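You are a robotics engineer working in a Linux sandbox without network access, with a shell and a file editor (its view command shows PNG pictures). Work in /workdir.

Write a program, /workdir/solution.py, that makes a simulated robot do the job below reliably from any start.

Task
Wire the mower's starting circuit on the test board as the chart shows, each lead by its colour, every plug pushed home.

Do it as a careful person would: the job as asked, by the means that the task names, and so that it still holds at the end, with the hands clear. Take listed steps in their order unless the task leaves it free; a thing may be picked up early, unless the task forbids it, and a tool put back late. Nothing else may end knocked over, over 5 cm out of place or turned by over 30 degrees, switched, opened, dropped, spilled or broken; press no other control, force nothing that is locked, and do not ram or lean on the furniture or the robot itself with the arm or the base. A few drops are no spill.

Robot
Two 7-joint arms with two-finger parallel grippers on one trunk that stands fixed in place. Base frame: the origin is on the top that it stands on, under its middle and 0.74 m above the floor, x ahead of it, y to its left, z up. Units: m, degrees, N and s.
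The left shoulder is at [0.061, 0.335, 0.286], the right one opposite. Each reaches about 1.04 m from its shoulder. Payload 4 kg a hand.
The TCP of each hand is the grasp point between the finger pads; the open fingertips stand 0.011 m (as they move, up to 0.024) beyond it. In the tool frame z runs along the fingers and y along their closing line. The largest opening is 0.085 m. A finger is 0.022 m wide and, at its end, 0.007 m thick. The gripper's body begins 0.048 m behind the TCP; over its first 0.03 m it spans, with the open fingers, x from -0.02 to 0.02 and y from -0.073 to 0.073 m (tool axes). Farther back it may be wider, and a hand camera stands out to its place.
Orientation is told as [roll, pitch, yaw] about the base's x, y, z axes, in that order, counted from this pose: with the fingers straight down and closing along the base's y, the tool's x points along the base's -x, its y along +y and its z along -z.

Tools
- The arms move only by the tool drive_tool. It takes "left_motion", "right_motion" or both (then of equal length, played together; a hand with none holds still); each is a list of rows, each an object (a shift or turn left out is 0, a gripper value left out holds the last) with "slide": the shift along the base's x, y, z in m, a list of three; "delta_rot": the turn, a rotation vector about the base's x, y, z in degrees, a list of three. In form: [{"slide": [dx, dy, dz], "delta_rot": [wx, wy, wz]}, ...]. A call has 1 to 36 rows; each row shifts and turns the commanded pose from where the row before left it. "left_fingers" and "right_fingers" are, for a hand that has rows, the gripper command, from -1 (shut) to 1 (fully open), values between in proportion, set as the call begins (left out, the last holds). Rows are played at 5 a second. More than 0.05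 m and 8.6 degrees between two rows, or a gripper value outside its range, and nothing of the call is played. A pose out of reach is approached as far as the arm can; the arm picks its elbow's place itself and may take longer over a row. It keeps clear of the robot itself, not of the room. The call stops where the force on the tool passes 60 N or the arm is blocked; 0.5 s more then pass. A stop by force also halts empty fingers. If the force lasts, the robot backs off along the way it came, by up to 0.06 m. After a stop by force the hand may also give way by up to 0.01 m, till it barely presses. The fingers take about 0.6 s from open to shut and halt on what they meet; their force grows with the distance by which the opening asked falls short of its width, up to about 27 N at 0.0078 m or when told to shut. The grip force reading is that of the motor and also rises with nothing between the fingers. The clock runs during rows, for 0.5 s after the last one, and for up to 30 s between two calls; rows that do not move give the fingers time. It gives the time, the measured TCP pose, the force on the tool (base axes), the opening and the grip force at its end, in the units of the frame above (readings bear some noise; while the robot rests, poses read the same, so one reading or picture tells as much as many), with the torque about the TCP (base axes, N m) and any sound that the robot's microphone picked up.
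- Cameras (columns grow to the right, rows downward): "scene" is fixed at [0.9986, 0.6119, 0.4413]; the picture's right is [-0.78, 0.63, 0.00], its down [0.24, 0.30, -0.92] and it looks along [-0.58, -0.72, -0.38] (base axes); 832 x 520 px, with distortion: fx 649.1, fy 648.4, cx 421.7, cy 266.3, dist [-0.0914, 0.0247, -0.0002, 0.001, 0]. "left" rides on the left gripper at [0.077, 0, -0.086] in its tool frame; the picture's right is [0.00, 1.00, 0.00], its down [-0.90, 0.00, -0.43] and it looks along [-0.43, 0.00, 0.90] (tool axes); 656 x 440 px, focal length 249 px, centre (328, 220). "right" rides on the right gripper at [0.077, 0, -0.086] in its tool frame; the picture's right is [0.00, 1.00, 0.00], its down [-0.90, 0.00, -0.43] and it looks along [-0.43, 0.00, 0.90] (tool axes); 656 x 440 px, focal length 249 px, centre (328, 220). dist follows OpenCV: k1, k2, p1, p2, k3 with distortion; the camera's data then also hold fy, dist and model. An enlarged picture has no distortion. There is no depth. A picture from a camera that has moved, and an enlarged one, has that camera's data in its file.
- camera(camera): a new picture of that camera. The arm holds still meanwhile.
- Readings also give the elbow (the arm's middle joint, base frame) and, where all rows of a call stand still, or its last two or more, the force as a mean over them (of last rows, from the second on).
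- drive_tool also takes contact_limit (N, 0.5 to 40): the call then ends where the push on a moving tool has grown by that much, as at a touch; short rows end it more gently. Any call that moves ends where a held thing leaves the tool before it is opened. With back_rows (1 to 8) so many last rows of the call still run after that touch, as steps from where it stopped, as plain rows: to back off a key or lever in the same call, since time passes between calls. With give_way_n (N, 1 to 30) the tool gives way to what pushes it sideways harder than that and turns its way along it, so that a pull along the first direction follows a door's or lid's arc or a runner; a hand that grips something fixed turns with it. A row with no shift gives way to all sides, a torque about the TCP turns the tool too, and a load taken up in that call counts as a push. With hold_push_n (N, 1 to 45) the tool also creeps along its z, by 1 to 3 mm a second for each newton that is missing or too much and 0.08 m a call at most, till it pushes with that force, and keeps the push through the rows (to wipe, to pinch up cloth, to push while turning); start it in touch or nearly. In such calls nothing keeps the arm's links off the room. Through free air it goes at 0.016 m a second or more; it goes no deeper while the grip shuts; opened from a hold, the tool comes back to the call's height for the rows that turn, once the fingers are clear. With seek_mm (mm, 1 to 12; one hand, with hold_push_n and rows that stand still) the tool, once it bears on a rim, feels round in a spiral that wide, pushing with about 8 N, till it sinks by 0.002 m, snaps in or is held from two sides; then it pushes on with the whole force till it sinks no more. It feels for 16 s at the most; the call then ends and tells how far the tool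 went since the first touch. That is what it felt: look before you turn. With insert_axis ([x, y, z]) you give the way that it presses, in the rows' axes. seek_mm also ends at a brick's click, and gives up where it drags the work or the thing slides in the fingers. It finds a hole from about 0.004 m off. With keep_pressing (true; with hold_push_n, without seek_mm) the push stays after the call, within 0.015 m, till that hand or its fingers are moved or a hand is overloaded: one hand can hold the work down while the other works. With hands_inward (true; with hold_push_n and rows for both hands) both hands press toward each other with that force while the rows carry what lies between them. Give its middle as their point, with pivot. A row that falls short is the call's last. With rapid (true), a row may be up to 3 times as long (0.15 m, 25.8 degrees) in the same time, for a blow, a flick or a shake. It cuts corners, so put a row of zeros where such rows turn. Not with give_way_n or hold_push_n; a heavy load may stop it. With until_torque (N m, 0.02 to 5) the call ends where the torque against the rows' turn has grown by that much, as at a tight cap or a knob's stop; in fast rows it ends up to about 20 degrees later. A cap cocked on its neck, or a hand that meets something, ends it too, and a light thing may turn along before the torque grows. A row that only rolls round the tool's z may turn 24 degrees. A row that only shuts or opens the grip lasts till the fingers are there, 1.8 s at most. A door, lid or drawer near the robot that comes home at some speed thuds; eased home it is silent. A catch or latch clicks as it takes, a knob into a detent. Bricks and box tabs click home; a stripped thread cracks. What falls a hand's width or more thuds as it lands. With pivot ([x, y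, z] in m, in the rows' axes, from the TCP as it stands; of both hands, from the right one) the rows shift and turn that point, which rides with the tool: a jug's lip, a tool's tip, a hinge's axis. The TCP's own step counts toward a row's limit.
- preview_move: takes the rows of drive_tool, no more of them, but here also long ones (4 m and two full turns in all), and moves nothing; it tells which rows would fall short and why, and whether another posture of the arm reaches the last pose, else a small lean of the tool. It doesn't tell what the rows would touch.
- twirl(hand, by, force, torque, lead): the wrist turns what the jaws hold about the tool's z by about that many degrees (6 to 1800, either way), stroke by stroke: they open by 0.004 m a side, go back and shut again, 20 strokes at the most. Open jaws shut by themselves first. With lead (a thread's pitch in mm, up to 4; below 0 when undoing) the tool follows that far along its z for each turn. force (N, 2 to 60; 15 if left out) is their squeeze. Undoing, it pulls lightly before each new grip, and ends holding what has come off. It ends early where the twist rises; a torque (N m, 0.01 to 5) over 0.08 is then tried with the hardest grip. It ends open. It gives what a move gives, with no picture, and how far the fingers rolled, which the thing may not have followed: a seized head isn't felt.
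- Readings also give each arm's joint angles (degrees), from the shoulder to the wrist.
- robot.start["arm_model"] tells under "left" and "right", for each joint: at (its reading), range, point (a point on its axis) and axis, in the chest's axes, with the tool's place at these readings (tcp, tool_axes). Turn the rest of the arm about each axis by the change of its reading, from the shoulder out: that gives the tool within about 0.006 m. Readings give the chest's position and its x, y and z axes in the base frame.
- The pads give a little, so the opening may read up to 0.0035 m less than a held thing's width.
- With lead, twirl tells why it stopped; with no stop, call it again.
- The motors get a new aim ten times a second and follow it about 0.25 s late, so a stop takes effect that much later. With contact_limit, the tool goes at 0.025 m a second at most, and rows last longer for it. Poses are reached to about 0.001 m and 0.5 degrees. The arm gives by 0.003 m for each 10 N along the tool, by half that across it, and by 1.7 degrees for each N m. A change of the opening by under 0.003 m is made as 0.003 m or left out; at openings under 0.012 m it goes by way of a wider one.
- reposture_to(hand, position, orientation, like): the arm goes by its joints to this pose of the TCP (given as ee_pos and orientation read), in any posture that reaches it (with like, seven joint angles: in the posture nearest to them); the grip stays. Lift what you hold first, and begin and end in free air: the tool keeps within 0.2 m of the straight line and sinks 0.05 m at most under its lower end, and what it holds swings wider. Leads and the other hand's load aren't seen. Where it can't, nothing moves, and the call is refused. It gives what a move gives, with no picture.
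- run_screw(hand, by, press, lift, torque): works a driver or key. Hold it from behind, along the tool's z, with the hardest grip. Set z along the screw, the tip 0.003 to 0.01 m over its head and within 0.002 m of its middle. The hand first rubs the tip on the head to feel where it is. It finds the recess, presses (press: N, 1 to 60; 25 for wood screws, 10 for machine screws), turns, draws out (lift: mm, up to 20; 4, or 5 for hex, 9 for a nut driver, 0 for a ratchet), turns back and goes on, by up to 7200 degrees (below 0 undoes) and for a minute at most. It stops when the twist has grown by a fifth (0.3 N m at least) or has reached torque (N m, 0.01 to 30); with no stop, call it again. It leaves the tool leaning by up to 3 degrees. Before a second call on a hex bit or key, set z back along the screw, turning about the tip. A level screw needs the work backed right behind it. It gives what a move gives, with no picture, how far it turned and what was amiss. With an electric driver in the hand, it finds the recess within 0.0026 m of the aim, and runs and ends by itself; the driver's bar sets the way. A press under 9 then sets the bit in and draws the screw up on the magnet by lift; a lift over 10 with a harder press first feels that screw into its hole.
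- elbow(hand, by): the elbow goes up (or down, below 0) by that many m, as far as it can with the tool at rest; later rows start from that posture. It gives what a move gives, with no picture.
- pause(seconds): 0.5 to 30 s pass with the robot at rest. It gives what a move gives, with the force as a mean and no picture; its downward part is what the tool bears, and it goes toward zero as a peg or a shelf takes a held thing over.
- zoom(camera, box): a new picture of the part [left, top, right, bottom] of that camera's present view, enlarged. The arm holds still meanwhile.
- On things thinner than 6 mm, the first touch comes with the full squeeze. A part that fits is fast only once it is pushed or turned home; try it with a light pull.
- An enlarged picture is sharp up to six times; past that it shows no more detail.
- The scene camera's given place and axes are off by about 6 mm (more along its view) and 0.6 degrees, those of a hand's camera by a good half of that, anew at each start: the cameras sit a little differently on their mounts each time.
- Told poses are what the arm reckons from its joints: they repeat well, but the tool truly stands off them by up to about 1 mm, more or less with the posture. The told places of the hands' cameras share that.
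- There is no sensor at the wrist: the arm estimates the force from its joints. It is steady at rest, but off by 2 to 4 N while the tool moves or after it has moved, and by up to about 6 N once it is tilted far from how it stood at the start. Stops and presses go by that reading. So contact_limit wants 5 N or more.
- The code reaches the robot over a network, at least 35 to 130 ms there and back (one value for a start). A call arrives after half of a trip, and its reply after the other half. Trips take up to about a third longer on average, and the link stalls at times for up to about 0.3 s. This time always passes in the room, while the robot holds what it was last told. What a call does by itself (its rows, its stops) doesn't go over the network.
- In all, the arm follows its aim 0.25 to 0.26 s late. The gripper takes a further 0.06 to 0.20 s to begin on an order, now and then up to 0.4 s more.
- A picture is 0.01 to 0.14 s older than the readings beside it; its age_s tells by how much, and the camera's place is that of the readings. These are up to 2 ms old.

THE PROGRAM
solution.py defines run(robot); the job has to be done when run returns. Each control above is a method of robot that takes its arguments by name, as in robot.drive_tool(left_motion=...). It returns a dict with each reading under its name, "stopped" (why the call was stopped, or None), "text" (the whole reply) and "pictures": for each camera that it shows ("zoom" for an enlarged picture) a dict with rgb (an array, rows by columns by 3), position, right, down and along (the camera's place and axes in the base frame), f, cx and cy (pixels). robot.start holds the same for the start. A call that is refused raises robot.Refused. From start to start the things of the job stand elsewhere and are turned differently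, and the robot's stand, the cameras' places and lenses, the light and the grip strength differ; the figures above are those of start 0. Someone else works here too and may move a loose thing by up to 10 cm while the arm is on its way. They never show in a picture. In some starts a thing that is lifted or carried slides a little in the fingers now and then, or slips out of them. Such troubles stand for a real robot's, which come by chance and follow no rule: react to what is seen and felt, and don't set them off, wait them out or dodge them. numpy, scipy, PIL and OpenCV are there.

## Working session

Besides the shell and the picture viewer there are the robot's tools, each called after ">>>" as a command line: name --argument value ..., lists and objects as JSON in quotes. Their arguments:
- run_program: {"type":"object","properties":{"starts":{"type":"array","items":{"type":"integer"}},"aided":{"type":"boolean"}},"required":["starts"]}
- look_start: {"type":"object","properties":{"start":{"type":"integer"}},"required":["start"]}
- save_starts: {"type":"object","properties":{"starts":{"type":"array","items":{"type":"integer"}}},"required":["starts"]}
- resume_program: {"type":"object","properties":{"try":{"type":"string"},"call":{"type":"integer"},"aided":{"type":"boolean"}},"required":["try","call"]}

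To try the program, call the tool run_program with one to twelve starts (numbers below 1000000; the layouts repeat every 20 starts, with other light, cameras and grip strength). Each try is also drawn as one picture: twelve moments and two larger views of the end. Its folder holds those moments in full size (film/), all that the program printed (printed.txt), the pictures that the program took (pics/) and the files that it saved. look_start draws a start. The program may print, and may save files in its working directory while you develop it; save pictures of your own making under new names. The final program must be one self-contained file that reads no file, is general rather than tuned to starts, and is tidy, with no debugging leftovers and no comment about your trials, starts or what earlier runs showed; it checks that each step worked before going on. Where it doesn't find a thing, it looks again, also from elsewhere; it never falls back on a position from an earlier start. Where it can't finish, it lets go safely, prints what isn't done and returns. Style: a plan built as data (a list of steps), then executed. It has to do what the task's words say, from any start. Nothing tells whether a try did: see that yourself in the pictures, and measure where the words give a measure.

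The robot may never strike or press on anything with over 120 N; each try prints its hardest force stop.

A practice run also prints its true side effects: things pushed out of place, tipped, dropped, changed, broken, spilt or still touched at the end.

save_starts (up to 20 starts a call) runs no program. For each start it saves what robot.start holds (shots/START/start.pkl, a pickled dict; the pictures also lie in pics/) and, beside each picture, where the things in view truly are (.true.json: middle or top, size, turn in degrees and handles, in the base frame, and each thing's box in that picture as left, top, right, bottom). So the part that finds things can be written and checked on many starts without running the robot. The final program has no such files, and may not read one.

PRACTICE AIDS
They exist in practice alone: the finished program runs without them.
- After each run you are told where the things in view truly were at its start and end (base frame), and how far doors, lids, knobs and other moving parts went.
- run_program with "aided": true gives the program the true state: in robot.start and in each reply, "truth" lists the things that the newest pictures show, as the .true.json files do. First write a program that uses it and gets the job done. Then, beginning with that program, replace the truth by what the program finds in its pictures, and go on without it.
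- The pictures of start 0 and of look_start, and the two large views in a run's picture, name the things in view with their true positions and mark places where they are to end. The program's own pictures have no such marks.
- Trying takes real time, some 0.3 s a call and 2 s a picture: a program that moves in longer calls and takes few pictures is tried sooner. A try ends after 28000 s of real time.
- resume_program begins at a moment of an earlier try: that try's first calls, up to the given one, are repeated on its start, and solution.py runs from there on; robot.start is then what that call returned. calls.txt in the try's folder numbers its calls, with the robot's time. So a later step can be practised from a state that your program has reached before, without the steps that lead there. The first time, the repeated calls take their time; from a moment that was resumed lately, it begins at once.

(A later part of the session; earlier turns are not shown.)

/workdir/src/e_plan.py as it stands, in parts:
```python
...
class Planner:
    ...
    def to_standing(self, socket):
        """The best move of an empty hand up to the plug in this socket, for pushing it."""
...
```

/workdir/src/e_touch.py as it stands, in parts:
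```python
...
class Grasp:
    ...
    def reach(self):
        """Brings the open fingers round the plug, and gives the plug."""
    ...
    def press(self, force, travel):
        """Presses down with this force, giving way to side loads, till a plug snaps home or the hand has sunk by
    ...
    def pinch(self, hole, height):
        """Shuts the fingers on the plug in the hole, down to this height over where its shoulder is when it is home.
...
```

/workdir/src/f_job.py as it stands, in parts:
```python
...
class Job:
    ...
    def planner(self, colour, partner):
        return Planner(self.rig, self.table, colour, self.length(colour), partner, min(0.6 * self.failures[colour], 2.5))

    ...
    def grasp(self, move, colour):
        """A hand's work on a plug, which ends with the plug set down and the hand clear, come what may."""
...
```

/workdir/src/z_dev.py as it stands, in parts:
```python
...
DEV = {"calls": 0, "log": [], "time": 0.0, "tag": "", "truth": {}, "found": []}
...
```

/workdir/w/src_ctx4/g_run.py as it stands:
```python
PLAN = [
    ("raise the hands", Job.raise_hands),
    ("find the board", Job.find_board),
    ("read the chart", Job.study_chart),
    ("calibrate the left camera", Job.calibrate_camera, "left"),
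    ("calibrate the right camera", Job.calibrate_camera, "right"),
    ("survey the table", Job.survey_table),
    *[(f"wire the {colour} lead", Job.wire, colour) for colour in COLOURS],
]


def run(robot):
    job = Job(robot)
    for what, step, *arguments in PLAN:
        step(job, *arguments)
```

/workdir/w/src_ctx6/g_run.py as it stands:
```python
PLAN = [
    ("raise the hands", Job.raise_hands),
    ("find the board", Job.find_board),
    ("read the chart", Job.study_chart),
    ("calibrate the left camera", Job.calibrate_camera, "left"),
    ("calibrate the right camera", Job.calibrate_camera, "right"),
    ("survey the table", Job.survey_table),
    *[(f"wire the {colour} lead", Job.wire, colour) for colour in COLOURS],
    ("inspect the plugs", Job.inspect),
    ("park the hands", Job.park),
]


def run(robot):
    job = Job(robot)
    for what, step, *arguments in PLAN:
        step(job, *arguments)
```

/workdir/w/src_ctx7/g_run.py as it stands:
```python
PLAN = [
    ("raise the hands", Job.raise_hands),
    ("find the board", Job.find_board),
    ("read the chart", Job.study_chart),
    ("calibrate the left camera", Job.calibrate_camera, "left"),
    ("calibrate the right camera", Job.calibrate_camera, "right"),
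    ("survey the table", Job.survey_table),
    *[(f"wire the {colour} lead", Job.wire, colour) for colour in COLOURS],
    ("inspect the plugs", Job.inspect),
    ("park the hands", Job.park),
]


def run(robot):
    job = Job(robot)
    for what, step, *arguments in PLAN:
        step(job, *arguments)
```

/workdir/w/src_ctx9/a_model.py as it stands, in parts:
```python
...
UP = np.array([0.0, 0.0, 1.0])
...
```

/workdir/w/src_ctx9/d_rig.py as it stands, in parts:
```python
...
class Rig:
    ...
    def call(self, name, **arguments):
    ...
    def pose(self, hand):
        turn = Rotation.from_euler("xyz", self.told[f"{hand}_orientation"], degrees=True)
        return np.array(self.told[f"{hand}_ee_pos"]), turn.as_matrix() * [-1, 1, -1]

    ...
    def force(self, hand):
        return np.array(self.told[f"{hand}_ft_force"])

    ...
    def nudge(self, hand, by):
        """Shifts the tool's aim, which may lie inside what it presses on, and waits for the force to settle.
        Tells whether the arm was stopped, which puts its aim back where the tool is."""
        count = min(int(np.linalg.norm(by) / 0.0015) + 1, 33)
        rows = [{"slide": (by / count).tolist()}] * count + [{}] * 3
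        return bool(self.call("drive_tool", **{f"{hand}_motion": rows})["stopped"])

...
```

```bash
cd /workdir; sed -n '644,648p' runs/031_start418/calls.txt; cat > exp.py <<'E'
rig.call("pause",seconds=0.5)
def show(tag):
    rig.call("camera",camera="scene")
    print(tag,dict(rig.sounds),[(t["centre"],t.get("tilt")) for t in DEV["truth"] if t["name"]=="red plug"])
socket="battery +"; colour="red"; hole=room.socket(socket)
room.plugged.discard(socket)
show("start")
with job.grasp(job.planner(colour,None).to_standing(socket),colour) as g:
    g.reach()
    print(g.pinch(hole,0.003), g.press(22,0.009)); show("pressed22")
    print(g.pinch(hole,0.003), g.press(35,0.009)); show("pressed35")
    for k in range(2):
        print("body",g.pinch(hole,-0.008)); p0,f0=rig.pose(g.hand)[0],rig.force(g.hand)
        for i in range(7):
            rig.nudge(g.hand,0.002*UP); print(i,np.round(1000*(rig.pose(g.hand)[0]-p0),1),rig.force(g.hand)-f0,dict(rig.sounds))
        show("pulled")
        print(g.press(25,0.016)); show("pushed")
E

```

```text
644 1035.9 s drive_tool
645 1038.9 s drive_tool
646 1040.7 s drive_tool
647 1043.7 s reposture_to
648 1046.5 s reposture_to
```

>>> resume_program --try "031_start418" --call 646 --aided true

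```text
start 418: the program ran to its end; ended at 1156 s after 68 calls; force stops 0; side effects: tb red lead is still touched; picture: runs/032_start418/film.png
truly, at the start (base frame, m): red lead middle [0.199, -0.845, 0.001]; red plug middle [0.32, -0.812, 0.006], turned 117.0 degrees; red plug middle [0.299, -0.77, 0.006], turned 117.0 degrees; blue lead middle [0.261, -0.095, 0.003]; blue plug middle [0.359, -0.136, 0.006], turned 81.0 degrees; blue plug middle [0.366, -0.088, 0.006], turned 81.0 degrees; black lead middle [0.202, -0.655, 0.003]; black plug middle [0.316, -0.704, 0.006], turned 74.0 degrees; black plug middle [0.329, -0.658, 0.006], turned 74.0 degrees; yellow lead middle [0.191, 0.058, 0.003]; yellow plug middle [0.291, 0.006, 0.006], turned 61.0 degrees; yellow plug middle [0.314, 0.048, 0.006], turned 61.0 degrees
truly, at the end (base frame, m): red lead middle [0.118, -0.398, 0.133]; red plug middle [0.163, -0.5, 0.109], turned 55.0 degrees; red plug middle [0.156, -0.3, 0.083], turned -94.0 degrees; blue lead middle [0.215, -0.301, 0.153]; blue plug middle [0.156, -0.254, 0.083], turned 87.0 degrees; blue plug middle [0.266, -0.347, 0.063], turned -130.0 degrees; black lead middle [0.202, -0.494, 0.148]; black plug middle [0.266, -0.393, 0.063], turned 15.0 degrees; black plug middle [0.161, -0.569, 0.109], turned 103.0 degrees; yellow lead middle [0.179, -0.448, 0.127]; yellow plug middle [0.266, -0.488, 0.063], turned -19.0 degrees; yellow plug middle [0.156, -0.347, 0.083], turned 55.0 degrees; wiring chart middle [-0.14, -0.401, 0.133], turned 92.0 degrees
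start {'snap': 8} [([0.163, -0.5, 0.109], 4), ([0.156, -0.3, 0.083], 1)]
0.0064 False
pressed22 {'snap': 8} [([0.163, -0.5, 0.109], 2), ([0.156, -0.3, 0.083], 1)]
0.0056 False
pressed35 {'snap': 8} [([0.163, -0.5, 0.109], 2), ([0.156, -0.3, 0.083], 1)]
body 0.0116
0 [0. 0. 0.] [ 0.3  0.  -6.4] {'snap': 8}
1 [0.  0.  0.2] [  0.5  -0.3 -11.9] {'snap': 8}
2 [0.1 0.1 0.9] [  0.7  -0.1 -15. ] {'snap': 8}
3 [-0.1 -0.1  3.1] [  2.7  -0.1 -16.5] {'snap': 8}
4 [-0.5  0.2  3.6] [  0.9  -1.1 -22. ] {'snap': 8}
5 [-2.9  0.6  8.9] [ -4.4  -0.9 -11.2] {'snap': 8}
6 [-2.5  0.7  9.5] [ -4.2  -1.  -14.6] {'snap': 8}
pulled {'snap': 8} [([0.163, -0.5, 0.109], 2), ([0.156, -0.3, 0.083], 1)]
False
pushed {'snap': 8} [([0.163, -0.5, 0.109], 2), ([0.156, -0.3, 0.083], 1)]
body 0.0116
0 [0.  0.  0.3] [ 0.4 -0.3 -5.2] {'snap': 8}
1 [0.1 0.1 1.5] [ 0.7 -0.9 -8. ] {'snap': 8}
2 [ 0.2 -0.1  2.7] [ 1.1 -1.4 -9.3] {'snap': 8}
3 [0.1 0.1 3.6] [  1.7   0.1 -13.2] {'snap': 8}
4 [0.2 0.1 5. ] [  1.2   0.9 -14.5] {'snap': 8}
5 [-2.1  0.5  9.2] [-1.6  2.  -9.9] {'snap': 8}
6 [-2.   0.4  9.9] [ -1.5   1.4 -11.4] {'snap': 8}
pulled {'snap': 8} [([0.163, -0.5, 0.109], 2), ([0.156, -0.3, 0.083], 1)]
False
pushed {'snap': 8} [([0.163, -0.5, 0.109], 2), ([0.156, -0.3, 0.083], 1)]
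```

```bash
cd /workdir; ls; wc -l src/*.py; cat build.py; cat src/g_run.py
```

```text
build.py
exp.py
pics
resume.txt
runs
shots
solution.py
src
start0
w
   176 src/a_model.py
   320 src/b_vision.py
   297 src/b_vision2.py
   173 src/c_arm.py
   249 src/d_rig.py
   283 src/e_plan.py
   327 src/e_touch.py
   442 src/f_job.py
    41 src/g_run.py
   221 src/z_dev.py
  2529 total
import glob,sys
files=sorted(glob.glob('/workdir/src/[a-y]*.py'))
if len(sys.argv)>1 and sys.argv[1]=='dev': files.append('/workdir/src/z_dev.py')
open('/workdir/solution.py','w').write(''.join(open(f).read() for f in files))
compile(open('/workdir/solution.py').read(),'s','exec')


# ---------------------------------------------------------------------------------------------
# The plan
# ---------------------------------------------------------------------------------------------

Step = namedtuple("Step", "what action arguments vital", defaults=((), False))
PREPARATION = [
    Step("raise the hands", Job.raise_hands),
    Step("find the board", Job.find_board, vital=True),
    Step("read the chart", Job.study_chart, vital=True),
    *[Step(f"calibrate the {hand} camera", Job.calibrate_camera, (hand,), True) for hand in HANDS],
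    Step("survey the table", Job.survey_table, vital=True),
]
ROUND = [  # a step that finds its work done does nothing
    *[Step(f"wire the {colour} lead", Job.wire, (colour,)) for colour in COLOURS],
    *[Step(f"keep the cords off the {hand} arm", Job.dress, (hand,)) for hand in HANDS],
    Step("inspect the plugs", Job.inspect),
]
PLAN = PREPARATION + 3 * ROUND
ENDING = [Step("park the hands", Job.park, vital=True), Step("report", Job.report)]


def perform(job, step):
    """Does the step, a vital one in up to three goes. Tells whether the plan can go on."""
    for _ in range(3 if step.vital else 1):
        try:
            step.action(job, *step.arguments)
            return True
        except Exception as error:
            print(f"Couldn't {step.what}: {error}")
    return not step.vital


def run(robot):
    job = Job(robot)
    for step in PLAN:
        if not perform(job, step):
            break
    for step in ENDING:
        perform(job, step)
```

```bash
cd /workdir; cat src/f_job.py
```

```text
# ---------------------------------------------------------------------------------------------
# The job
# ---------------------------------------------------------------------------------------------

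AREAS = [  # where plugs are sought, as corners in the board's frame: left, right, middle, far left, far right
    ((-0.2, 0.17), (0.25, 0.52)), ((-0.2, -0.52), (0.25, -0.17)), ((-0.2, -0.2), (0.25, 0.2)),
    ((-0.2, 0.5), (0.25, 0.74)), ((-0.2, -0.74), (0.25, -0.5))]
SURE = 0.62  # the least score of a plug in an enlarged picture
CORD_ROOM = 0.068  # how far a cord has to keep from the axis of an arm's column


def distinct(plugs, least):
    """Of the plugs with at least this score, the best one at each place, the surest first."""
    kept = []
    for plug in sorted(plugs, key=lambda plug: -plug.score):
        if plug.score > least and all(np.linalg.norm(plug.middle - better.middle) > 0.01 for better in kept):
            kept.append(plug)
    return kept


class Job:
    """The steps of the job and what they have found out."""

    def __init__(self, robot):
        self.rig = Rig(robot)
        self.room = self.rig.room
        self.stations = []  # what the hands' cameras saw of the labels
        self.wiring = {}  # colour: its two sockets
        self.table = None
        self.sightings = {colour: [] for colour in COLOURS}  # where each lead's loose plugs were last seen
        self.failures = dict.fromkeys(COLOURS, 0)
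        self.layouts = Counter()  # how often each lead has been laid out anew
        self.outcomes = dict.fromkeys(SOCKETS, "gone")  # how each socket's plug stands: "home", "proud", "unsure" or "gone"
        self.blocked = set()  # the sockets where something has kept a plug from going home
        self.inspected = False  # whether nothing has been handled since the plugs were last looked at

    def raise_hands(self):
        for hand in HANDS:
            self.rig.shift(hand, UP * max(0.0, 0.34 - self.rig.pose(hand)[0][2]), step=0.03, opening=OPEN)

    def find_board(self):
        """Guesses from the scene camera where the board is and makes sure of it from above."""
        rig = self.rig
        for attempt in range(2):
            scene = View(rig.call("camera", camera="scene")["pictures"]["scene"])
            for _, guess in guess_board(scene):
                place = placed(guess, grid([-0.13, 0.13], [-0.25, 0.25], [0.05]))
                try:
                    hand = rig.look_at(place, 0.42)
                except Trouble:
                    continue
                board, score = match_board(rig.picture(hand, place, 0.08), guess)
                note("board", guess, board, score)
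                if score > 0.5:
                    self.room.board = board
                    return
            for hand in HANDS:
                rig.park(hand)
        raise Trouble("the board wasn't found")

    def study_chart(self):
        """Finds the chart behind the board and reads which sockets each lead joins."""
        rig, room, seen, rotations = self.rig, self.room, {}, []
        near = np.r_[placed(room.board, [-0.2, 0, 0])[:2], room.board[2]]
        for attempt in range(7):
            places = grid([-0.3, 0, 0.3], [0, 0.15, 0.3])
            if seen:
                unread = [place for name, place in CHART_TERMINALS.items() if name not in seen]
                places = np.r_[places * [0.6, 1], np.resize(unread or places, (27, 2)) + np.tile(span(0.02, 0.02), 9)[:, None]]
            facing = spin(2, near[2]) @ spin(1, 45 * DEG) @ UP
            hand = rig.look_at(placed(near, on_chart(*places.T)), 0.5, toward=facing, unlike=rotations[-2:] if attempt > 1 else [])
            rotations.append(rig.pose(hand)[1])
            chart, score = find_chart(rig.picture(hand), near, (0.12, 0.25), 20 * DEG, 0.005)
            note("chart", near, chart, score)
            if score < 0.35 and not seen:
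                continue
            near = chart if score > 0.35 else near
            view = rig.picture(hand, placed(near, on_chart(*grid([-0.21, 0.21], [0, 0.3]).T)), 0.02)
            near = find_chart(view, near, (0.018, 0.03), 4 * DEG, 0.002)[0]
            seen.update(read_chart(view, near))
            room.chart = near if seen else None
            wiring = {colour: [name for name in seen if seen[name] == colour] for colour in COLOURS}
            note(room.chart, len(seen))
            if all(len(sockets) == 2 for sockets in wiring.values()):
                self.wiring = wiring
                return
        raise Trouble("the chart couldn't be read")

    def calibrate_camera(self, hand):
        """Measures the sockets' labels from several sides, which gives the board's pose and the camera's mount."""
        rig, room, rotations = self.rig, self.room, []
        halves = [[name for name in SOCKETS if SOCKETS[name][1] * side > 0] for side in (1, -1)]
        own = placed(room.board, [SOCKETS[name] for name in halves[HANDS.index(hand)]])
        for side in np.radians([0, 90, 180, 270, 45, 225, 315]):
            rig.look_at(own, 0.23, [hand], unit(heading(side) + 1.7 * UP), rotations[-2:])
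            rotations.append(rig.pose(hand)[1])
            pictures = []
            for names in halves:
                labels = placed(room.board, label_edges(names)[0])
                if rig.lens_shows(hand, labels).mean() > 0.6:
                    view = rig.picture(hand, labels, 0.02)
                    board, score = match_near(view, room.board, names)
                    note("labels", hand, score, board - room.board)
                    if score > 0.5:
                        pictures.append((view, measure_labels(view, board)))
            if pictures:
                self.stations.append((hand, pictures))
            if sum(name == hand for name, _ in self.stations) >= 4:
                board, mounts, _ = calibrate(room.board, rig.mounts, self.stations)
                self.stations = [(name, [(view, measure_labels(view, board, 0.001)) for view, _ in pictures])
                                 for name, pictures in self.stations]
                room.board, rig.mounts, miss = calibrate(board, mounts, self.stations)
                note("calibrated", room.board, rig.mounts, miss)
                if miss < 0.5:
                    return
        raise Trouble(f"the {hand} camera couldn't be calibrated")

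    # ---- finding a lead ----

    def search(self, low, high, colours, toward=UP):
        """Looks at the table between two corners in the board's frame and gives the plugs there, by colour."""
        rig, room, spotted = self.rig, self.room, {colour: [] for colour in colours}
        place = placed(room.board, grid(*np.linspace(low, high, 4).T, [0.0]))
        hand = rig.look_at(place[room.tall_things(place, "left") > 0], 0.38, toward=toward)
        view = rig.picture(hand)
        steep = np.linalg.norm((self.table.points - view.eye)[..., :2], axis=-1) < 1.3 * view.eye[2]
        self.table.update(view, room.in_sight(view, hand, self.table.points) & steep)
        counts = np.ceil(np.subtract(high, low) / 0.25)
        size = np.subtract(high, low) / counts
        for corner in low + size * grid(*map(np.arange, counts)):
            points = raster(room.board, corner - 0.04, corner + size + 0.04, 0.001)
            view = rig.picture(hand, points[::20, ::20].reshape(-1, 3), 0.015)
            allowed = np.zeros(points.shape[:2], bool)
            inner = points[35:-35, 35:-35]
            allowed[35:-35, 35:-35] = room.in_sight(view, hand, inner) & (inner[..., 2] < 0.02)
            for colour in colours:
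                spotted[colour] += spot_plugs(view, colour, points, allowed, 4)
        return {colour: distinct([self.confirm(hand, colour, plug) for plug in distinct(plugs, 0.52)[:4]], SURE)
                for colour, plugs in spotted.items()}

    def confirm(self, hand, colour, plug):
        """The plug that was spotted, as an enlarged picture shows it."""
        view = self.rig.picture(hand, plug.middle, 0.05)
        spotted = spot_near(view, colour, self.room.board, plug.middle, 0.008, 1)[0]
        fitted = fit_plug([view], colour, spotted, spin(2, bearing(spotted.axis)), (0.002, 0.001, 0.0005, 0.08, 0.04))
        dev_found(self, colour, plug, spotted, fitted)
        return fitted._replace(score=spotted.score if fitted.score > 0.2 else 0.0)

    def survey_table(self):
        """Maps the table on both sides of the board and notes where the leads lie."""
        self.table = Table(self.room.board)
        for low, high in AREAS[:2]:
            for colour, plugs in self.search(low, high, COLOURS).items():
                self.sightings[colour] = distinct(self.sightings[colour] + plugs, SURE)[:2]

    def locate(self, colour):
        """The lead's loose plugs, as far as they are found: sought where they were last seen and then all round."""
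        anchors, areas, plugs = [self.room.socket(name) for name in self.seated(colour)], list(AREAS), []
        attempt = self.failures[colour]
        centres = anchors + [plug.middle for plug in self.sightings[colour]]
        if centres:
            centre = relative(self.room.board, np.array(centres))[:, :2].mean(0)
            areas = [area for area in areas if box_distance(centre, *area) < (0.25 if anchors else 1)]
            areas.sort(key=lambda area: box_distance(centre, *area))
        if self.sightings[colour]:
            seen = relative(self.room.board, np.array(centres[len(anchors):]))[:, :2].mean(0)
            areas.insert(0, (seen - 0.12, seen + 0.12))
        for low, high in areas:
            toward = unit(UP + 0.5 * min(attempt, 1) * heading(self.room.board[2] + 2.2 * (attempt - 1)))
            try:
                plugs = distinct(plugs + self.search(low, high, [colour], toward)[colour], SURE)
            except Trouble:
                continue
            ends = anchors or [plug.middle for plug in plugs[:1]]
            plugs = [plug for plug in plugs if np.linalg.norm(plug.middle - ends[0]) < self.length(colour)]
            plugs = plugs[:2 - len(anchors)]
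            if len(plugs + anchors) == 2:
                break
        if not plugs:
            raise Stuck("no loose plug of it was found")
        self.sightings[colour] = plugs
        return plugs

    # ---- wiring ----

    def seated(self, colour):
        return [name for name in self.wiring[colour] if name in self.room.plugged]

    def length(self, colour):
        return np.linalg.norm(np.subtract(*[SOCKETS[name] for name in self.wiring[colour]])) + LEAD_SPARE

    def planner(self, colour, partner):
        return Planner(self.rig, self.table, colour, self.length(colour), partner, min(0.6 * self.failures[colour], 2.5))

    def partner_of(self, colour, socket):
        """The state of the lead's plug in its other socket, if it is there."""
        return next((upright(self.room.socket(name)) for name in self.seated(colour) if name != socket), None)

    @contextmanager
    def grasp(self, move, colour):
        """A hand's work on a plug, which ends with the plug set down and the hand clear, come what may."""
        if move.hand is None:
            raise Stuck("no way was found to handle its plug")
        note("move", move.hand, round(move.cost, 1), dev_state(move.states[GRIPPED]), dev_state(move.states[-1]))
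        grasp, upset, self.inspected = Grasp(self.rig, move, colour), True, False
        try:
            yield grasp
            upset = False
        finally:
            grasp.let_go(upset)

    def record(self, socket, outcome):
        self.outcomes[socket] = outcome
        (self.room.plugged.discard if outcome == "gone" else self.room.plugged.add)(socket)

    def is_done(self, colour):
        return all(self.outcomes[name] == "home" for name in self.wiring[colour])

    def wire(self, colour):
        """Puts both plugs of this lead home in their sockets. Where a plug stays out of reach, it lays the lead out anew."""
        stuck, measured = 0, []
        for _ in range(12):
            dev_checkpoint(self)
            try:
                if self.rig.sounds["pop"]:
                    self.inspect()
                if self.is_done(colour):
                    return
                known, measured = measured, []
                doubted = [name for name in self.wiring[colour] if self.outcomes[name] in ("proud", "unsure")]
                if doubted:
                    self.mend(colour, doubted[0])
                elif stuck >= 3:
                    self.lay_out(colour, known)
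                    stuck = 0
                else:
                    stuck = 0 if self.advance(colour, known or self.locate(colour)) else stuck + 1
            except Askew as trouble:
                note("TROUBLE", trouble)
                measured = distinct([trouble.plug._replace(score=2)] + self.sightings[colour], 0)[:2 - len(self.seated(colour))]
            except Trouble as trouble:
                note("TROUBLE", trouble)
                self.failures[colour] += 1
                stuck = stuck + 1.5 * isinstance(trouble, Stuck) if stuck < 3 else 1.5
                dev_failure(self)
        if not self.is_done(colour):
            raise Trouble("it took too many attempts")

    def tasks(self, colour, plugs):
        """What could be done next: a plug's state, its socket, its planner and the cost of what that leaves to do."""
        free = [name for name in self.wiring[colour] if name not in self.room.plugged]
        if len(free) == 1:
            return [(state_of(plugs[0]), free[0], self.planner(colour, self.partner_of(colour, free[0])), 0.0)]
        tasks = []
        for plug, mate in zip(plugs, plugs[::-1]):
            for socket, last in (free, free[::-1]):
                later = self.planner(colour, upright(self.room.socket(socket)))
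                rest = later.trailing(state_of(mate))
                dragged = np.linalg.norm(rest[:3] - mate.middle)
                gap = box_distance(relative(self.room.board, rest[:3]), *BOARD_BOXES[0][:2])
                cost = min(later.ease(rest, last), 5) + 15 * dragged + 12 * crowding(max(gap - 0.02, 0), 0.05)
                planner = self.planner(colour, None if mate is plug else state_of(mate))
                tasks.append((state_of(plug), socket, planner, cost + planner.chance(1)[0]))
        return sorted(tasks, key=lambda task: task[3])

    def advance(self, colour, plugs):
        """Puts one more plug of the lead into its socket, or lays it where that can be done. Tells which."""
        least, move, socket = np.inf, NO_MOVE, None
        tasks = self.tasks(colour, plugs)
        for direct, toll, floor in ((True, 0.0, 1.0), (False, 1.0, 4.5)):
            for state, name, planner, later in tasks:
                if later + floor < least:
                    option = planner.to_socket(state, name) if direct else planner.to_spot(state, name)
                    note("   option", name, direct, round(later, 1), round(option.cost, 1), option.hand)
                    if option.cost + later + toll < least:
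                        least, move, socket = option.cost + later + toll, option, name if direct else None
        if least > 12 + 6 * self.layouts[colour] and not self.seated(colour):
            self.lay_out(colour, plugs)
            return False
        with self.grasp(move, colour) as grasp:
            grasp.take()
            grasp.carry()
            if socket is None:
                self.lay_down(grasp)
            else:
                self.seat(grasp, socket)
        dev_seated(self, grasp, socket)
        return socket is not None

    def lay_down(self, grasp):
        end = grasp.move.states[-1]
        grasp.lower(end)
        self.sightings[grasp.colour] = [Plug(1, end[:3] - back * heading(end[3]), heading(end[3])) for back in (0, 0.1)]

    def seat(self, grasp, socket):
        """Plugs the held plug in. Where it won't go home, it is pulled out and the socket is swept of cords;
        where the arm is too weak, it is left for another push."""
        for _ in range(2):
            hole = grasp.enter(socket, socket in self.blocked)
            pose, self.outcomes[socket] = grasp.pose_for(hole + UP * (PLUG_FACE + 0.004), -UP), "proud"
            outcome = grasp.push_home(hole, grasp.push_in(hole))
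            dev_scan(grasp, hole)
            if outcome == "gone":
                raise Trouble(f"its plug isn't felt in {socket}")
            if outcome == "home" or grasp.weak:
                return self.record(socket, outcome)
            self.blocked.add(socket)
            grasp.pull_out(hole, pose)
            self.record(socket, "gone")
        raise Trouble(f"its plug doesn't go home in {socket}")

    def mend(self, colour, socket):
        """Feels a plug that may not be home and pushes it again. If that doesn't do, it draws the plug out."""
        self.room.plugged.discard(socket)
        outcome, hole = self.outcomes[socket], self.room.socket(socket)
        try:
            with self.grasp(self.planner(colour, self.partner_of(colour, socket)).to_standing(socket), colour) as grasp:
                grasp.reach()
                outcome = grasp.push_home(hole, outcome == "unsure")
        finally:
            self.record(socket, outcome)
        if outcome == "proud":
            self.blocked.add(socket)
            self.draw_out(colour, socket)

    def draw_out(self, colour, socket):
        """Pulls the plug out of this socket and lays it on the table, with the whole lead if that is loose."""
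        state, planner = upright(self.room.socket(socket)), self.planner(colour, self.partner_of(colour, socket))
        self.room.plugged.discard(socket)
        outcome = self.outcomes[socket].replace("home", "unsure")
        try:
            move = planner.to_spot(state, socket) if planner.anchored else planner.lay_out(state, self.wiring[colour])
            with self.grasp(move, colour) as grasp:
                grasp.take()
                outcome = "gone"
                grasp.carry()
                self.lay_down(grasp)
        finally:
            self.record(socket, outcome)

    def lay_out(self, colour, known):
        """Lifts the whole lead by a plug that can be reached and lays it out on bare table."""
        self.layouts[colour] += 1
        for socket in self.seated(colour):
            return self.draw_out(colour, socket)
        plugs, planner = known or self.locate(colour), self.planner(colour, None)
        with self.grasp(best_move(planner.lay_out(state_of(plug), self.wiring[colour]) for plug in plugs), colour) as grasp:
            grasp.take()
            grasp.carry()
            self.lay_down(grasp)

    # ---- finishing ----

    def cords_near(self, foot, colours):
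        """Looks from all round at an arm's column. Gives, for the cords that come near it, the nearest point."""
        rig, room = self.rig, self.room
        front = bearing(min((room.socket(name) - foot for name in SOCKETS), key=np.linalg.norm))
        radius, angle, height = grid(np.arange(0.052, CORD_ROOM, 0.003), span(120 * DEG, 2 * DEG), np.arange(0.02, 0.27, 0.002)).T
        points = foot + radius[:, None] * heading(front + angle) + height[:, None] * UP
        least, sights = np.full((len(colours), len(points)), np.inf), 0
        for side in np.radians([75, 25, -25, -75]):
            facing = foot + CORD_ROOM * heading(front + side + span(1.2, 0.6))[:, None] + np.outer([0.08, 0.15, 0.22], UP)
            try:
                hand = rig.look_at(facing.reshape(-1, 3), 0.28, toward=unit(heading(front + side) + 0.8 * UP))
            except Trouble:
                continue
            view = rig.picture(hand, facing.reshape(-1, 3), 0.03)
            seen = room.in_sight(view, hand, points)
            least = np.minimum(least, [np.where(seen, cord_evidence(view, colour, points, 0.0015), np.inf) for colour in colours])
            sights = sights + seen
        found = (least > 0.25) & (sights >= 3)
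        note("near", {c: (radius[row].min().round(3), int(row.sum()), points[row][0].round(3)) for c, row in zip(colours, found) if row.any()}, (sights >= 3).mean())
        return {colour: points[row][0] for colour, row in zip(colours, found) if row.any()}

    def dress(self, hand):
        """Where a cord leans on this arm's column, swings it away by turning its plugs in their sockets."""
        room, foot = self.room, self.rig.arms[hand].shoulder * [1, 1, 0]
        colours = [colour for colour in COLOURS if colour != "black" and self.is_done(colour) and self.length(colour) > sum(
            np.linalg.norm(room.socket(name)[:2] - foot[:2]) - CORD_ROOM + 0.035 for name in self.wiring[colour])]
        for attempt in range(6 * bool(colours and not self.inspected)):
            near = [colour for colour in self.cords_near(foot, colours) if self.is_done(colour)]
            if not near:
                return
            for colour in near:
                self.swing(colour, foot, attempt // 2)

    def swing(self, colour, foot, choice):
        """Turns one of the lead's plugs so that its cord swings away from this place. choice counts the plugs
        from the handier one on."""
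        moves = []
        for socket, mate in (self.wiring[colour], self.wiring[colour][::-1]):
            hole = self.room.socket(socket)
            turn = -75 * DEG * np.sign(np.cross(self.room.socket(mate) - hole, foot - hole)[2])
            self.record(socket, "gone")
            moves.append((self.planner(colour, None).to_turn(socket, turn), socket))
            self.record(socket, "home")
        moves.sort(key=lambda pair: pair[0].cost)
        note("swing", [(round(m.cost, 1), n) for m, n in moves])
        move, socket = moves[choice % 2 if moves[1][0].cost < 5 else 0]
        self.room.plugged.discard(socket)
        outcome = "unsure"
        try:
            with self.grasp(move, colour) as grasp:
                grasp.reach()
                grasp.twist()
                outcome = grasp.push_home(self.room.socket(socket), True)
        finally:
            self.record(socket, outcome)

    def inspect(self):
        """Looks at the plugs in the board from up to three sides, and doubts those that no picture shows in place.
        After a pop that this doesn't account for, it doubts them all."""
        rig, room = self.rig, self.room
        if self.inspected and not rig.sounds["pop"]:
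            return
        unseen, popped = {name: colour for colour in COLOURS for name in self.seated(colour)}, rig.sounds.pop("pop", 0)
        for side in np.radians([0, 40, -40]):
            homes = {name: Plug(0, room.socket(name) + UP * PLUG_FACE, -UP) for name in unseen}
            if homes:
                toward = unit(heading(room.board[2] + side) + 0.7 * UP)
                hand = rig.look_at(np.array([home.middle for home in homes.values()]), 0.33, toward=toward)
            for name, home in homes.items():
                view = rig.picture(hand, plug_ends(home), 0.02)
                plug = fit_plug([view], unseen[name], home, np.eye(3)[:, [2, 0, 1]], (0.003, 0.0007, 0.0007, 0.02, 0.02))
                dev_inspect(self, view, name, unseen[name], home, plug)
                if plug.score > max(0.38, find_socket(view, room.socket(name))[1] + 0.15):
                    del unseen[name]
        for name in room.plugged if popped and not unseen else unseen:
            self.outcomes[name] = self.outcomes[name].replace("home", "unsure")
        self.inspected = True

    def park(self):
        for hand in HANDS:
            self.rig.park(hand)

    def report(self):
        """Prints what isn't done."""
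        undone = [colour for colour in COLOURS if not (self.wiring and self.is_done(colour))]
        for colour in undone:
            print(f"Not done: the {colour} lead isn't known to be home in both its sockets.")
        if not undone:
            print("All four leads are wired as the chart shows.")
```

```bash
cd /workdir; cat src/e_touch.py
```

```text
# ---------------------------------------------------------------------------------------------
# Handling a plug
# ---------------------------------------------------------------------------------------------

# Where the pin is tried, from where the hole is thought to be: away from the hand, and aside.
PECKS = 0.001 * np.array([(0, 0), (0, 0), (1.6, 0), (-1.6, 0), (0, 1.5), (0, -1.5), (3.2, 0), (-3.2, 0),
                          (1.8, 1.7), (-1.8, -1.7), (1.8, -1.7), (-1.8, 1.7), (4.8, 0), (-4.8, 0)])
CLEAR = 0.95  # the least score of a held plug that is believed however it sits
SHOULDER = PLUG_FACE + 0.013  # how high a plug's shoulder stands over its socket when it is home
NECK, BODY = 0.005, 0.0095  # the least openings of fingers that are shut on a plug's neck and on its body


class Grasp:
    """One hand's work on one plug, along a planned move."""

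    def __init__(self, rig, move, colour):
        self.rig, self.room, self.move, self.hand, self.colour = rig, rig.room, move, move.hand, colour
        self.held = None  # the plug in the tool's frame
        self.trail = []  # the joint angles by which it has been carried
        self.near = False  # whether the fingers may be round a plug
        self.weak = False  # whether the arm has given out in pushing

    def plug(self):
        position, rotation = self.rig.pose(self.hand)
        return Plug(self.held.score, position + rotation @ self.held.middle, rotation @ self.held.axis)

    def picture(self, plug, margin):
        return self.rig.picture(self.hand, plug_ends(plug), margin)

    def is_clear(self, pose):
        return np.isfinite(self.room.hand_cost(self.hand, *pose, hand_balls(OPEN)))

    # ---- taking it ----

    def reach(self):
        """Brings the open fingers round the plug, and gives the plug."""
        rig, states = self.rig, self.move.states
        rig.go(self.hand, self.move.joints[0])
        plug = Plug(0, states[GRIPPED, :3], plug_frames(states[GRIPPED])[:, 0])
        if stands_up(states[GRIPPED]):
            self.near = True
            rig.drive(self.hand, [tool_poses(state) for state in states[1:GRIPPED]])
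            if rig.drive(self.hand, [tool_poses(states[GRIPPED])], step=0.003, contact_limit=12)["stopped"]:
                raise Trouble("something is in the way to its plug")
            return plug
        plug, self.near = self.look_closely(plug), True
        return plug if self.descend(self.state_at(plug)) < 0.0025 else self.plough(plug)

    def look_closely(self, expected):
        """Measures the lying plug from two places close by."""
        views = [self.picture(expected, 0.025)]
        self.rig.drive(self.hand, [tool_poses(self.move.states[1])])
        views.append(self.picture(expected, 0.025))
        spotted = [plug for view in views for plug in spot_near(view, self.colour, self.room.board, expected.middle, 0.012, 1)
                   if plug.axis @ expected.axis > 0.85 and plug.score > 0.56]
        plugs = [fit_plug(views, self.colour, plug, spin(2, bearing(plug.axis)), (0.004, 0.0015, 0.003, 0.1, 0.12))
                 for plug in spotted + [expected]]
        plug = max(plugs, key=lambda plug: plug.score - 8 * np.linalg.norm(plug.middle - expected.middle))
        note("close", [round(float(p.score), 2) for p in spotted], round(plug.score, 2), 1000 * (plug.middle - expected.middle))
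        if plug.score < (0.22 if spotted else 0.5):
            raise Stuck("its plug isn't where it was seen")
        dev_compare(self, "lying", plug)
        if abs(state_of(plug)[4] - self.move.states[GRIPPED, 4]) > 7 * DEG:
            raise Askew(plug)
        return plug

    def state_at(self, plug):
        """The planned grip, fitted to the plug as it was measured."""
        planned, state = self.move.states[GRIPPED], state_of(plug)
        yaw = state[3] + np.clip(wrap(planned[3] - state[3]), -14 * DEG, 14 * DEG)
        return np.r_[state[:2], max(state[2], PLUG_RADIUS), yaw, state[4], planned[5:]]

    def descend(self, state):
        """Lowers the hand into this state, and tells how high above it the fingers were stopped."""
        self.rig.drive(self.hand, [tool_poses(raised(state, height)) for height in (0.025, 0.016)])
        self.rig.drive(self.hand, [tool_poses(state)], step=0.0015, contact_limit=7)
        gap = (self.rig.pose(self.hand)[0] - tool_poses(state)[0])[2]
        note("   gap mm", 1000 * gap)
        return gap

    def plough(self, plug):
        """Where something lies close beside the plug: sets the fingers down further along and pushes it aside."""
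        rig, hand, state = self.rig, self.hand, self.state_at(plug)
        for along in (0.028, 0.05, -0.04):
            landing = moved(state, along * heading(state[3]))
            if self.is_clear(tool_poses(landing)):
                rig.shift(hand, 0.015 * UP)
                if self.descend(landing) < 0.0025:
                    rig.drive(hand, [tool_poses(raised(state, 0.001))], step=0.002, contact_limit=10)
                    plug = fit_plug([self.picture(plug, 0.015)], self.colour, plug, plug_frames(state), (0.005, 0.002, 0.001, 0.1, 0.03))
                    dev_compare(self, "ploughed", plug)
                    rig.drive(hand, [tool_poses(self.state_at(plug))], step=0.002, contact_limit=7)
                    return plug
        rig.shift(hand, 0.015 * UP)
        if self.descend(state) > 0.005:
            raise Stuck("there is no room for the fingers beside its plug")
        return plug

    def take(self):
        """Goes to the plug, grips it and lifts it."""
        self.lift(self.reach())
        self.trail = [self.rig.joints(self.hand)]

    def lift(self, plug):
        """Shuts the fingers on this plug and raises it, out of its socket if it stands in one."""
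        rig, hand, pops = self.rig, self.hand, self.rig.sounds["pop"]
        rig.set_fingers(hand, 0.0)
        if rig.opening(hand) > 0.0135:  # a cord lies alongside: grip above it
            rig.set_fingers(hand, OPEN)
            rig.shift(hand, 0.0035 * UP)
            rig.set_fingers(hand, 0.0)
        if abs(rig.opening(hand) - 0.0118) > 0.0017:
            raise Stuck(f"the fingers shut to {rig.opening(hand):.4f} m, which isn't a plug alone")
        position, rotation = rig.pose(hand)
        in_plane = np.array([1, 0, 1])
        self.held = Plug(plug.score, (plug.middle - position) @ rotation * in_plane, unit(plug.axis @ rotation * in_plane))
        rig.shift(hand, UP * 0.04, step=0.005)
        if stands_up(state_of(plug)):
            rig.sounds["pop"] = pops
        self.measure()

    def check_hold(self):
        if self.rig.opening(self.hand) < 0.009:
            self.held = None
            raise Trouble("its plug slipped out of the fingers")

    def measure(self):
        """Makes sure of the plug in the fingers and measures how it sits there. Gives the picture."""
        self.check_hold()
        (position, rotation), expected = self.rig.pose(self.hand), self.plug()
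        view = self.picture(expected, 0.01)
        dev_compare(self, "prior", expected)
        plug = fit_held(view, self.colour, expected, rotation[:, 1])
        dev_compare(self, "held", plug)
        dev_average(self, view, expected, plug)
        if plug.score > (0.87 if plug.axis @ expected.axis > np.cos(4 * DEG) else CLEAR):
            self.held = Plug(plug.score, (plug.middle - position) @ rotation, plug.axis @ rotation)
        return view

    # ---- carrying it ----

    def carry(self):
        """Carries the plug along the move, short of its last state."""
        for joints in self.move.joints[GRIPPED + 2:-1]:
            self.rig.hop(self.hand, joints)
            self.trail.append(joints)
            self.check_hold()

    def pose_for(self, middle, axis):
        """The tool's pose, turned least from its present one, that puts the held plug there."""
        rotation = self.rig.pose(self.hand)[1]
        rotation = Rotation.align_vectors(axis, rotation @ self.held.axis)[0].as_matrix() @ rotation
        return middle - rotation @ self.held.middle, rotation

    def lower(self, state):
        """Lowers the plug, from just above, into this state or till it touches."""
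        position, rotation = tool_poses(state)
        self.rig.drive(self.hand, [(position + 0.015 * UP, rotation)])
        self.rig.drive(self.hand, [(position + 0.001 * UP, rotation)], step=0.0015, contact_limit=7)
        self.held = None

    def put_back(self):
        """Takes the plug back the way it came; where that fails, sets it down where it is."""
        try:
            self.rig.shift(self.hand, 0.02 * UP)
            for joints in self.trail[::-1]:
                self.rig.hop(self.hand, joints)
            self.lower(self.move.states[GRIPPED])
        except Trouble:
            self.rig.shift(self.hand, -UP * (self.plug().middle[2] - PLUG_RADIUS), step=0.005, contact_limit=7)

    def let_go(self, upset):
        """Puts back what the hand still holds, opens the fingers and draws them back. After an upset, or if the lead
        seems to have caught on them, it shakes them free."""
        rig, hand, pops = self.rig, self.hand, self.rig.sounds["pop"]
        if self.held is not None:
            self.put_back()
        if self.near:
            self.held, self.near = None, False
            rig.set_fingers(hand, OPEN)
            position, rotation = rig.pose(hand)
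            poses = [(position - back * rotation[:, 2] + 0.01 * UP, rotation) for back in (0.03, 0.05, 0.07)]
            poses = poses[:1] + [pose for pose in poses[1:] if self.is_clear(pose)]
            stopped = rig.drive(hand, poses + [(poses[-1][0] + 0.05 * UP, rotation)], step=0.005, contact_limit=7)["stopped"]
            if upset or stopped or rig.sounds["pop"] > pops:
                note("SHAKE", upset, stopped)
                rig.shake_off(hand)

    # ---- plugging it in ----

    def depth(self, hole):
        return (hole - plug_ends(self.plug())[1])[2]

    def level_axes(self):
        """The level directions away from the hand and aside."""
        rotation = self.rig.pose(self.hand)[1]
        return np.array([unit(rotation[:, 2] * [1, 1, 0]), rotation[:, 1]])

    def sight_hole(self, socket):
        """Holds the plug upright over the socket and measures it. Gives where the camera shows the hole,
        and whether it shows another lead's cord on the socket; a yellow one wouldn't show on brass."""
        hole = self.room.socket(socket)
        self.rig.drive(self.hand, [self.pose_for(hole + UP * (PLUG_TIP + HOVER), -UP)])
        self.measure()
        view = self.rig.picture(self.hand, hole, 0.015)
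        seen, score = find_socket(view, hole)
        colours = set(COLOURS) - {"black", self.colour, "yellow" if "solenoid" in socket else None}
        disc = hole + 0.002 * UP + np.linspace(0.002, 0.007, 6)[:, None, None] * heading(np.arange(24) * 15 * DEG)
        cord = max(np.percentile(cord_evidence(view, colour, disc, 0), 92) for colour in colours)
        note("socket", round(score, 2), 1000 * (seen - hole), "cord", cord)
        return seen if score > 0.3 else hole, cord > 0.25

    def sweep(self, hole):
        """Pushes a cord off the socket with the pin, which goes round it as widely as there is room."""
        rig, hand = self.rig, self.hand
        position, rotation = self.pose_for(hole + UP * (PLUG_TIP + 0.0015), -UP)
        balls = np.r_[hand_balls(OPEN), [[*self.held.middle + PLUG_FACE * self.held.axis, 0.01]]]
        places = position + heading(np.arange(13) * 30 * DEG)[:, None] * np.linspace(0, 0.03, 6)[:, None]
        clear = np.cumprod(np.isfinite(self.room.hand_cost(hand, places, rotation, balls)), 1)
        rig.drive(hand, [(position, rotation)], step=0.002, contact_limit=6)
        rig.drive(hand, [(way[count], rotation) for way, count in zip(places, clear[:, 1:].sum(1))], step=0.005, contact_limit=8)
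        note("swept", clear.sum(1))
        rig.shift(hand, HOVER * UP)

    def is_in(self, hole):
        """Whether the pin is in the hole: the arm tells so, and the plug hasn't merely given way in the fingers."""
        if self.depth(hole) < 0.0055:
            return False
        held, bare = self.held, find_socket(self.measure(), hole)[1] > 0.66
        note("   in?", not bare, 1000 * self.depth(hole), np.degrees(np.arccos(-self.plug().axis[2])))
        if bare or self.depth(hole) < 0.003 or -self.plug().axis[2] < np.cos(9 * DEG):
            return False
        self.held = held
        return True

    def press(self, force, travel):
        """Presses down with this force, giving way to side loads, till a plug snaps home or the hand has sunk by
        travel or sinks no more; then eases off. Tells whether it snapped."""
        rig, hand = self.rig, self.hand
        start, rest, snaps = rig.pose(hand)[0], rig.force(hand), rig.sounds["snap"]
        aim, sunk = start.copy(), []
        for _ in range(8):
            load, position = rig.force(hand) - rest, rig.pose(hand)[0]
            sunk.append(start[2] - position[2])
            note("      load", load, 1000 * (position - start), rig.opening(hand))
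            stalled = len(sunk) > 3 and sunk[-1] - sunk[-3] < 0.0004 and load[2] > 0.8 * force
            if rig.sounds["snap"] > snaps or sunk[-1] > travel or stalled:
                break
            give = np.clip((position[2] - aim[2] + 0.003) / (max(load[2], 0) + 3), 0.0003, 0.001)
            step = np.r_[0.0003 * np.clip(load[:2], -8, 8), -np.clip(give * (force - load[2]), 0, min(0.009, travel + 0.004))]
            aim += step
            if rig.nudge(hand, step):
                aim, self.weak = rig.pose(hand)[0], True
                break
        rig.nudge(hand, rig.pose(hand)[0] - aim)
        note("   pressed", force, "snap" if rig.sounds["snap"] > snaps else "-", rig.force(hand) - rest)
        return rig.sounds["snap"] > snaps

    def enter(self, socket, sweep):
        """Lines the plug up over the socket and feels for the hole till the pin is in. Gives where the hole is."""
        rig, hand, (hole, covered) = self.rig, self.hand, self.sight_hole(socket)
        for count, offset in enumerate(PECKS @ self.level_axes()):
            if count == (0 if sweep else 6) or covered:
                self.sweep(hole)
                hole, covered = self.sight_hole(socket)[0], False
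            rig.settle(hand, self.pose_for(hole + offset + UP * (PLUG_TIP + 0.003), -UP))
            rig.shift(hand, -UP * 0.012, step=0.0008, contact_limit=7)
            note("peck", 1000 * offset, "depth", 1000 * self.depth(hole))
            if 0 < self.depth(hole) < 0.006:
                self.press(10, 0.007 - self.depth(hole))
            if self.is_in(hole):
                return np.r_[(self.plug().middle + hole)[:2] / 2, self.room.socket(socket)[2]]
            self.check_hold()
            rig.shift(hand, UP * (0.005 + max(self.depth(hole), 0)), step=0.004)
            self.measure()
            if count >= 4 and self.held.score < CLEAR:  # the plug may have turned in the fingers unseen
                break
        raise Trouble(f"the hole of {socket} wasn't found")

    def push_in(self, hole):
        """Pushes the held plug on, if there is room for the hand, and leaves it to its socket. Tells whether it snapped."""
        (position, rotation), left = self.rig.pose(self.hand), PLUG_TIP - PLUG_FACE - self.depth(hole)
        self.held = None
        room = self.room.hand_cost(self.hand, position - left * UP, rotation, hand_balls(2 * PLUG_RADIUS))
        return bool(np.isfinite(room)) and self.press(22, left + 0.002)

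    def pinch(self, hole, height):
        """Shuts the fingers on the plug in the hole, down to this height over where its shoulder is when it is home.
        Gives the width between them."""
        rig, hand, rotation = self.rig, self.hand, self.rig.pose(self.hand)[1]
        corner = FINGERTIP - [PAD_HALF * np.sign(rotation[2, 0]), 0, 0]
        place = hole + UP * (SHOULDER + height + 0.0036 * rotation[2, 2])  # the pads end short of the fingertips
        rig.set_fingers(hand, OPEN)
        rig.settle(hand, (place + 0.0025 * self.level_axes()[0] - rotation @ corner, rotation))
        rig.set_fingers(hand, 0.0)
        note("   pinch", rig.opening(hand))
        return rig.opening(hand)

    def gauge(self, hole):
        """Feels, just over where its shoulder should be, how a plug stands in the hole: "home", "proud" or "gone"."""
        width = self.pinch(hole, 0.0012)
        if width > BODY:
            return "proud"
        return "home" if width > NECK or self.pinch(hole, -0.005) > BODY else "gone"

    def push_home(self, hole, snapped):
        """Pushes the plug that stands in the hole by its neck, till it has snapped and feels home. Tells how it stands."""
        outcome = self.gauge(hole) if snapped else "proud"
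        for force in (32, 42):
            if outcome == "proud" and not self.weak:
                if self.pinch(hole, 0.0075) < NECK or self.press(force, 0.009) or snapped:
                    return self.gauge(hole)
        return outcome

    def twist(self):
        """Turns the standing plug as the move says, with a new grip for each stretch, so that no side load builds up."""
        for state in self.move.states[GRIPPED + 1:-GRIPPED]:
            self.rig.set_fingers(self.hand, 0.0)
            self.rig.drive(self.hand, [tool_poses(state)], contact_limit=15)
            note("twist", self.rig.opening(self.hand), self.rig.force(self.hand))
            self.rig.set_fingers(self.hand, OPEN)

    def pull_out(self, hole, pose):
        """Grips the plug in the hole again, with the tool in this pose, and lifts it out."""
        self.rig.set_fingers(self.hand, OPEN)
        self.rig.drive(self.hand, [pose], step=0.002, contact_limit=8)
        self.lift(Plug(0, hole + UP * (PLUG_FACE + 0.004), -UP))
```

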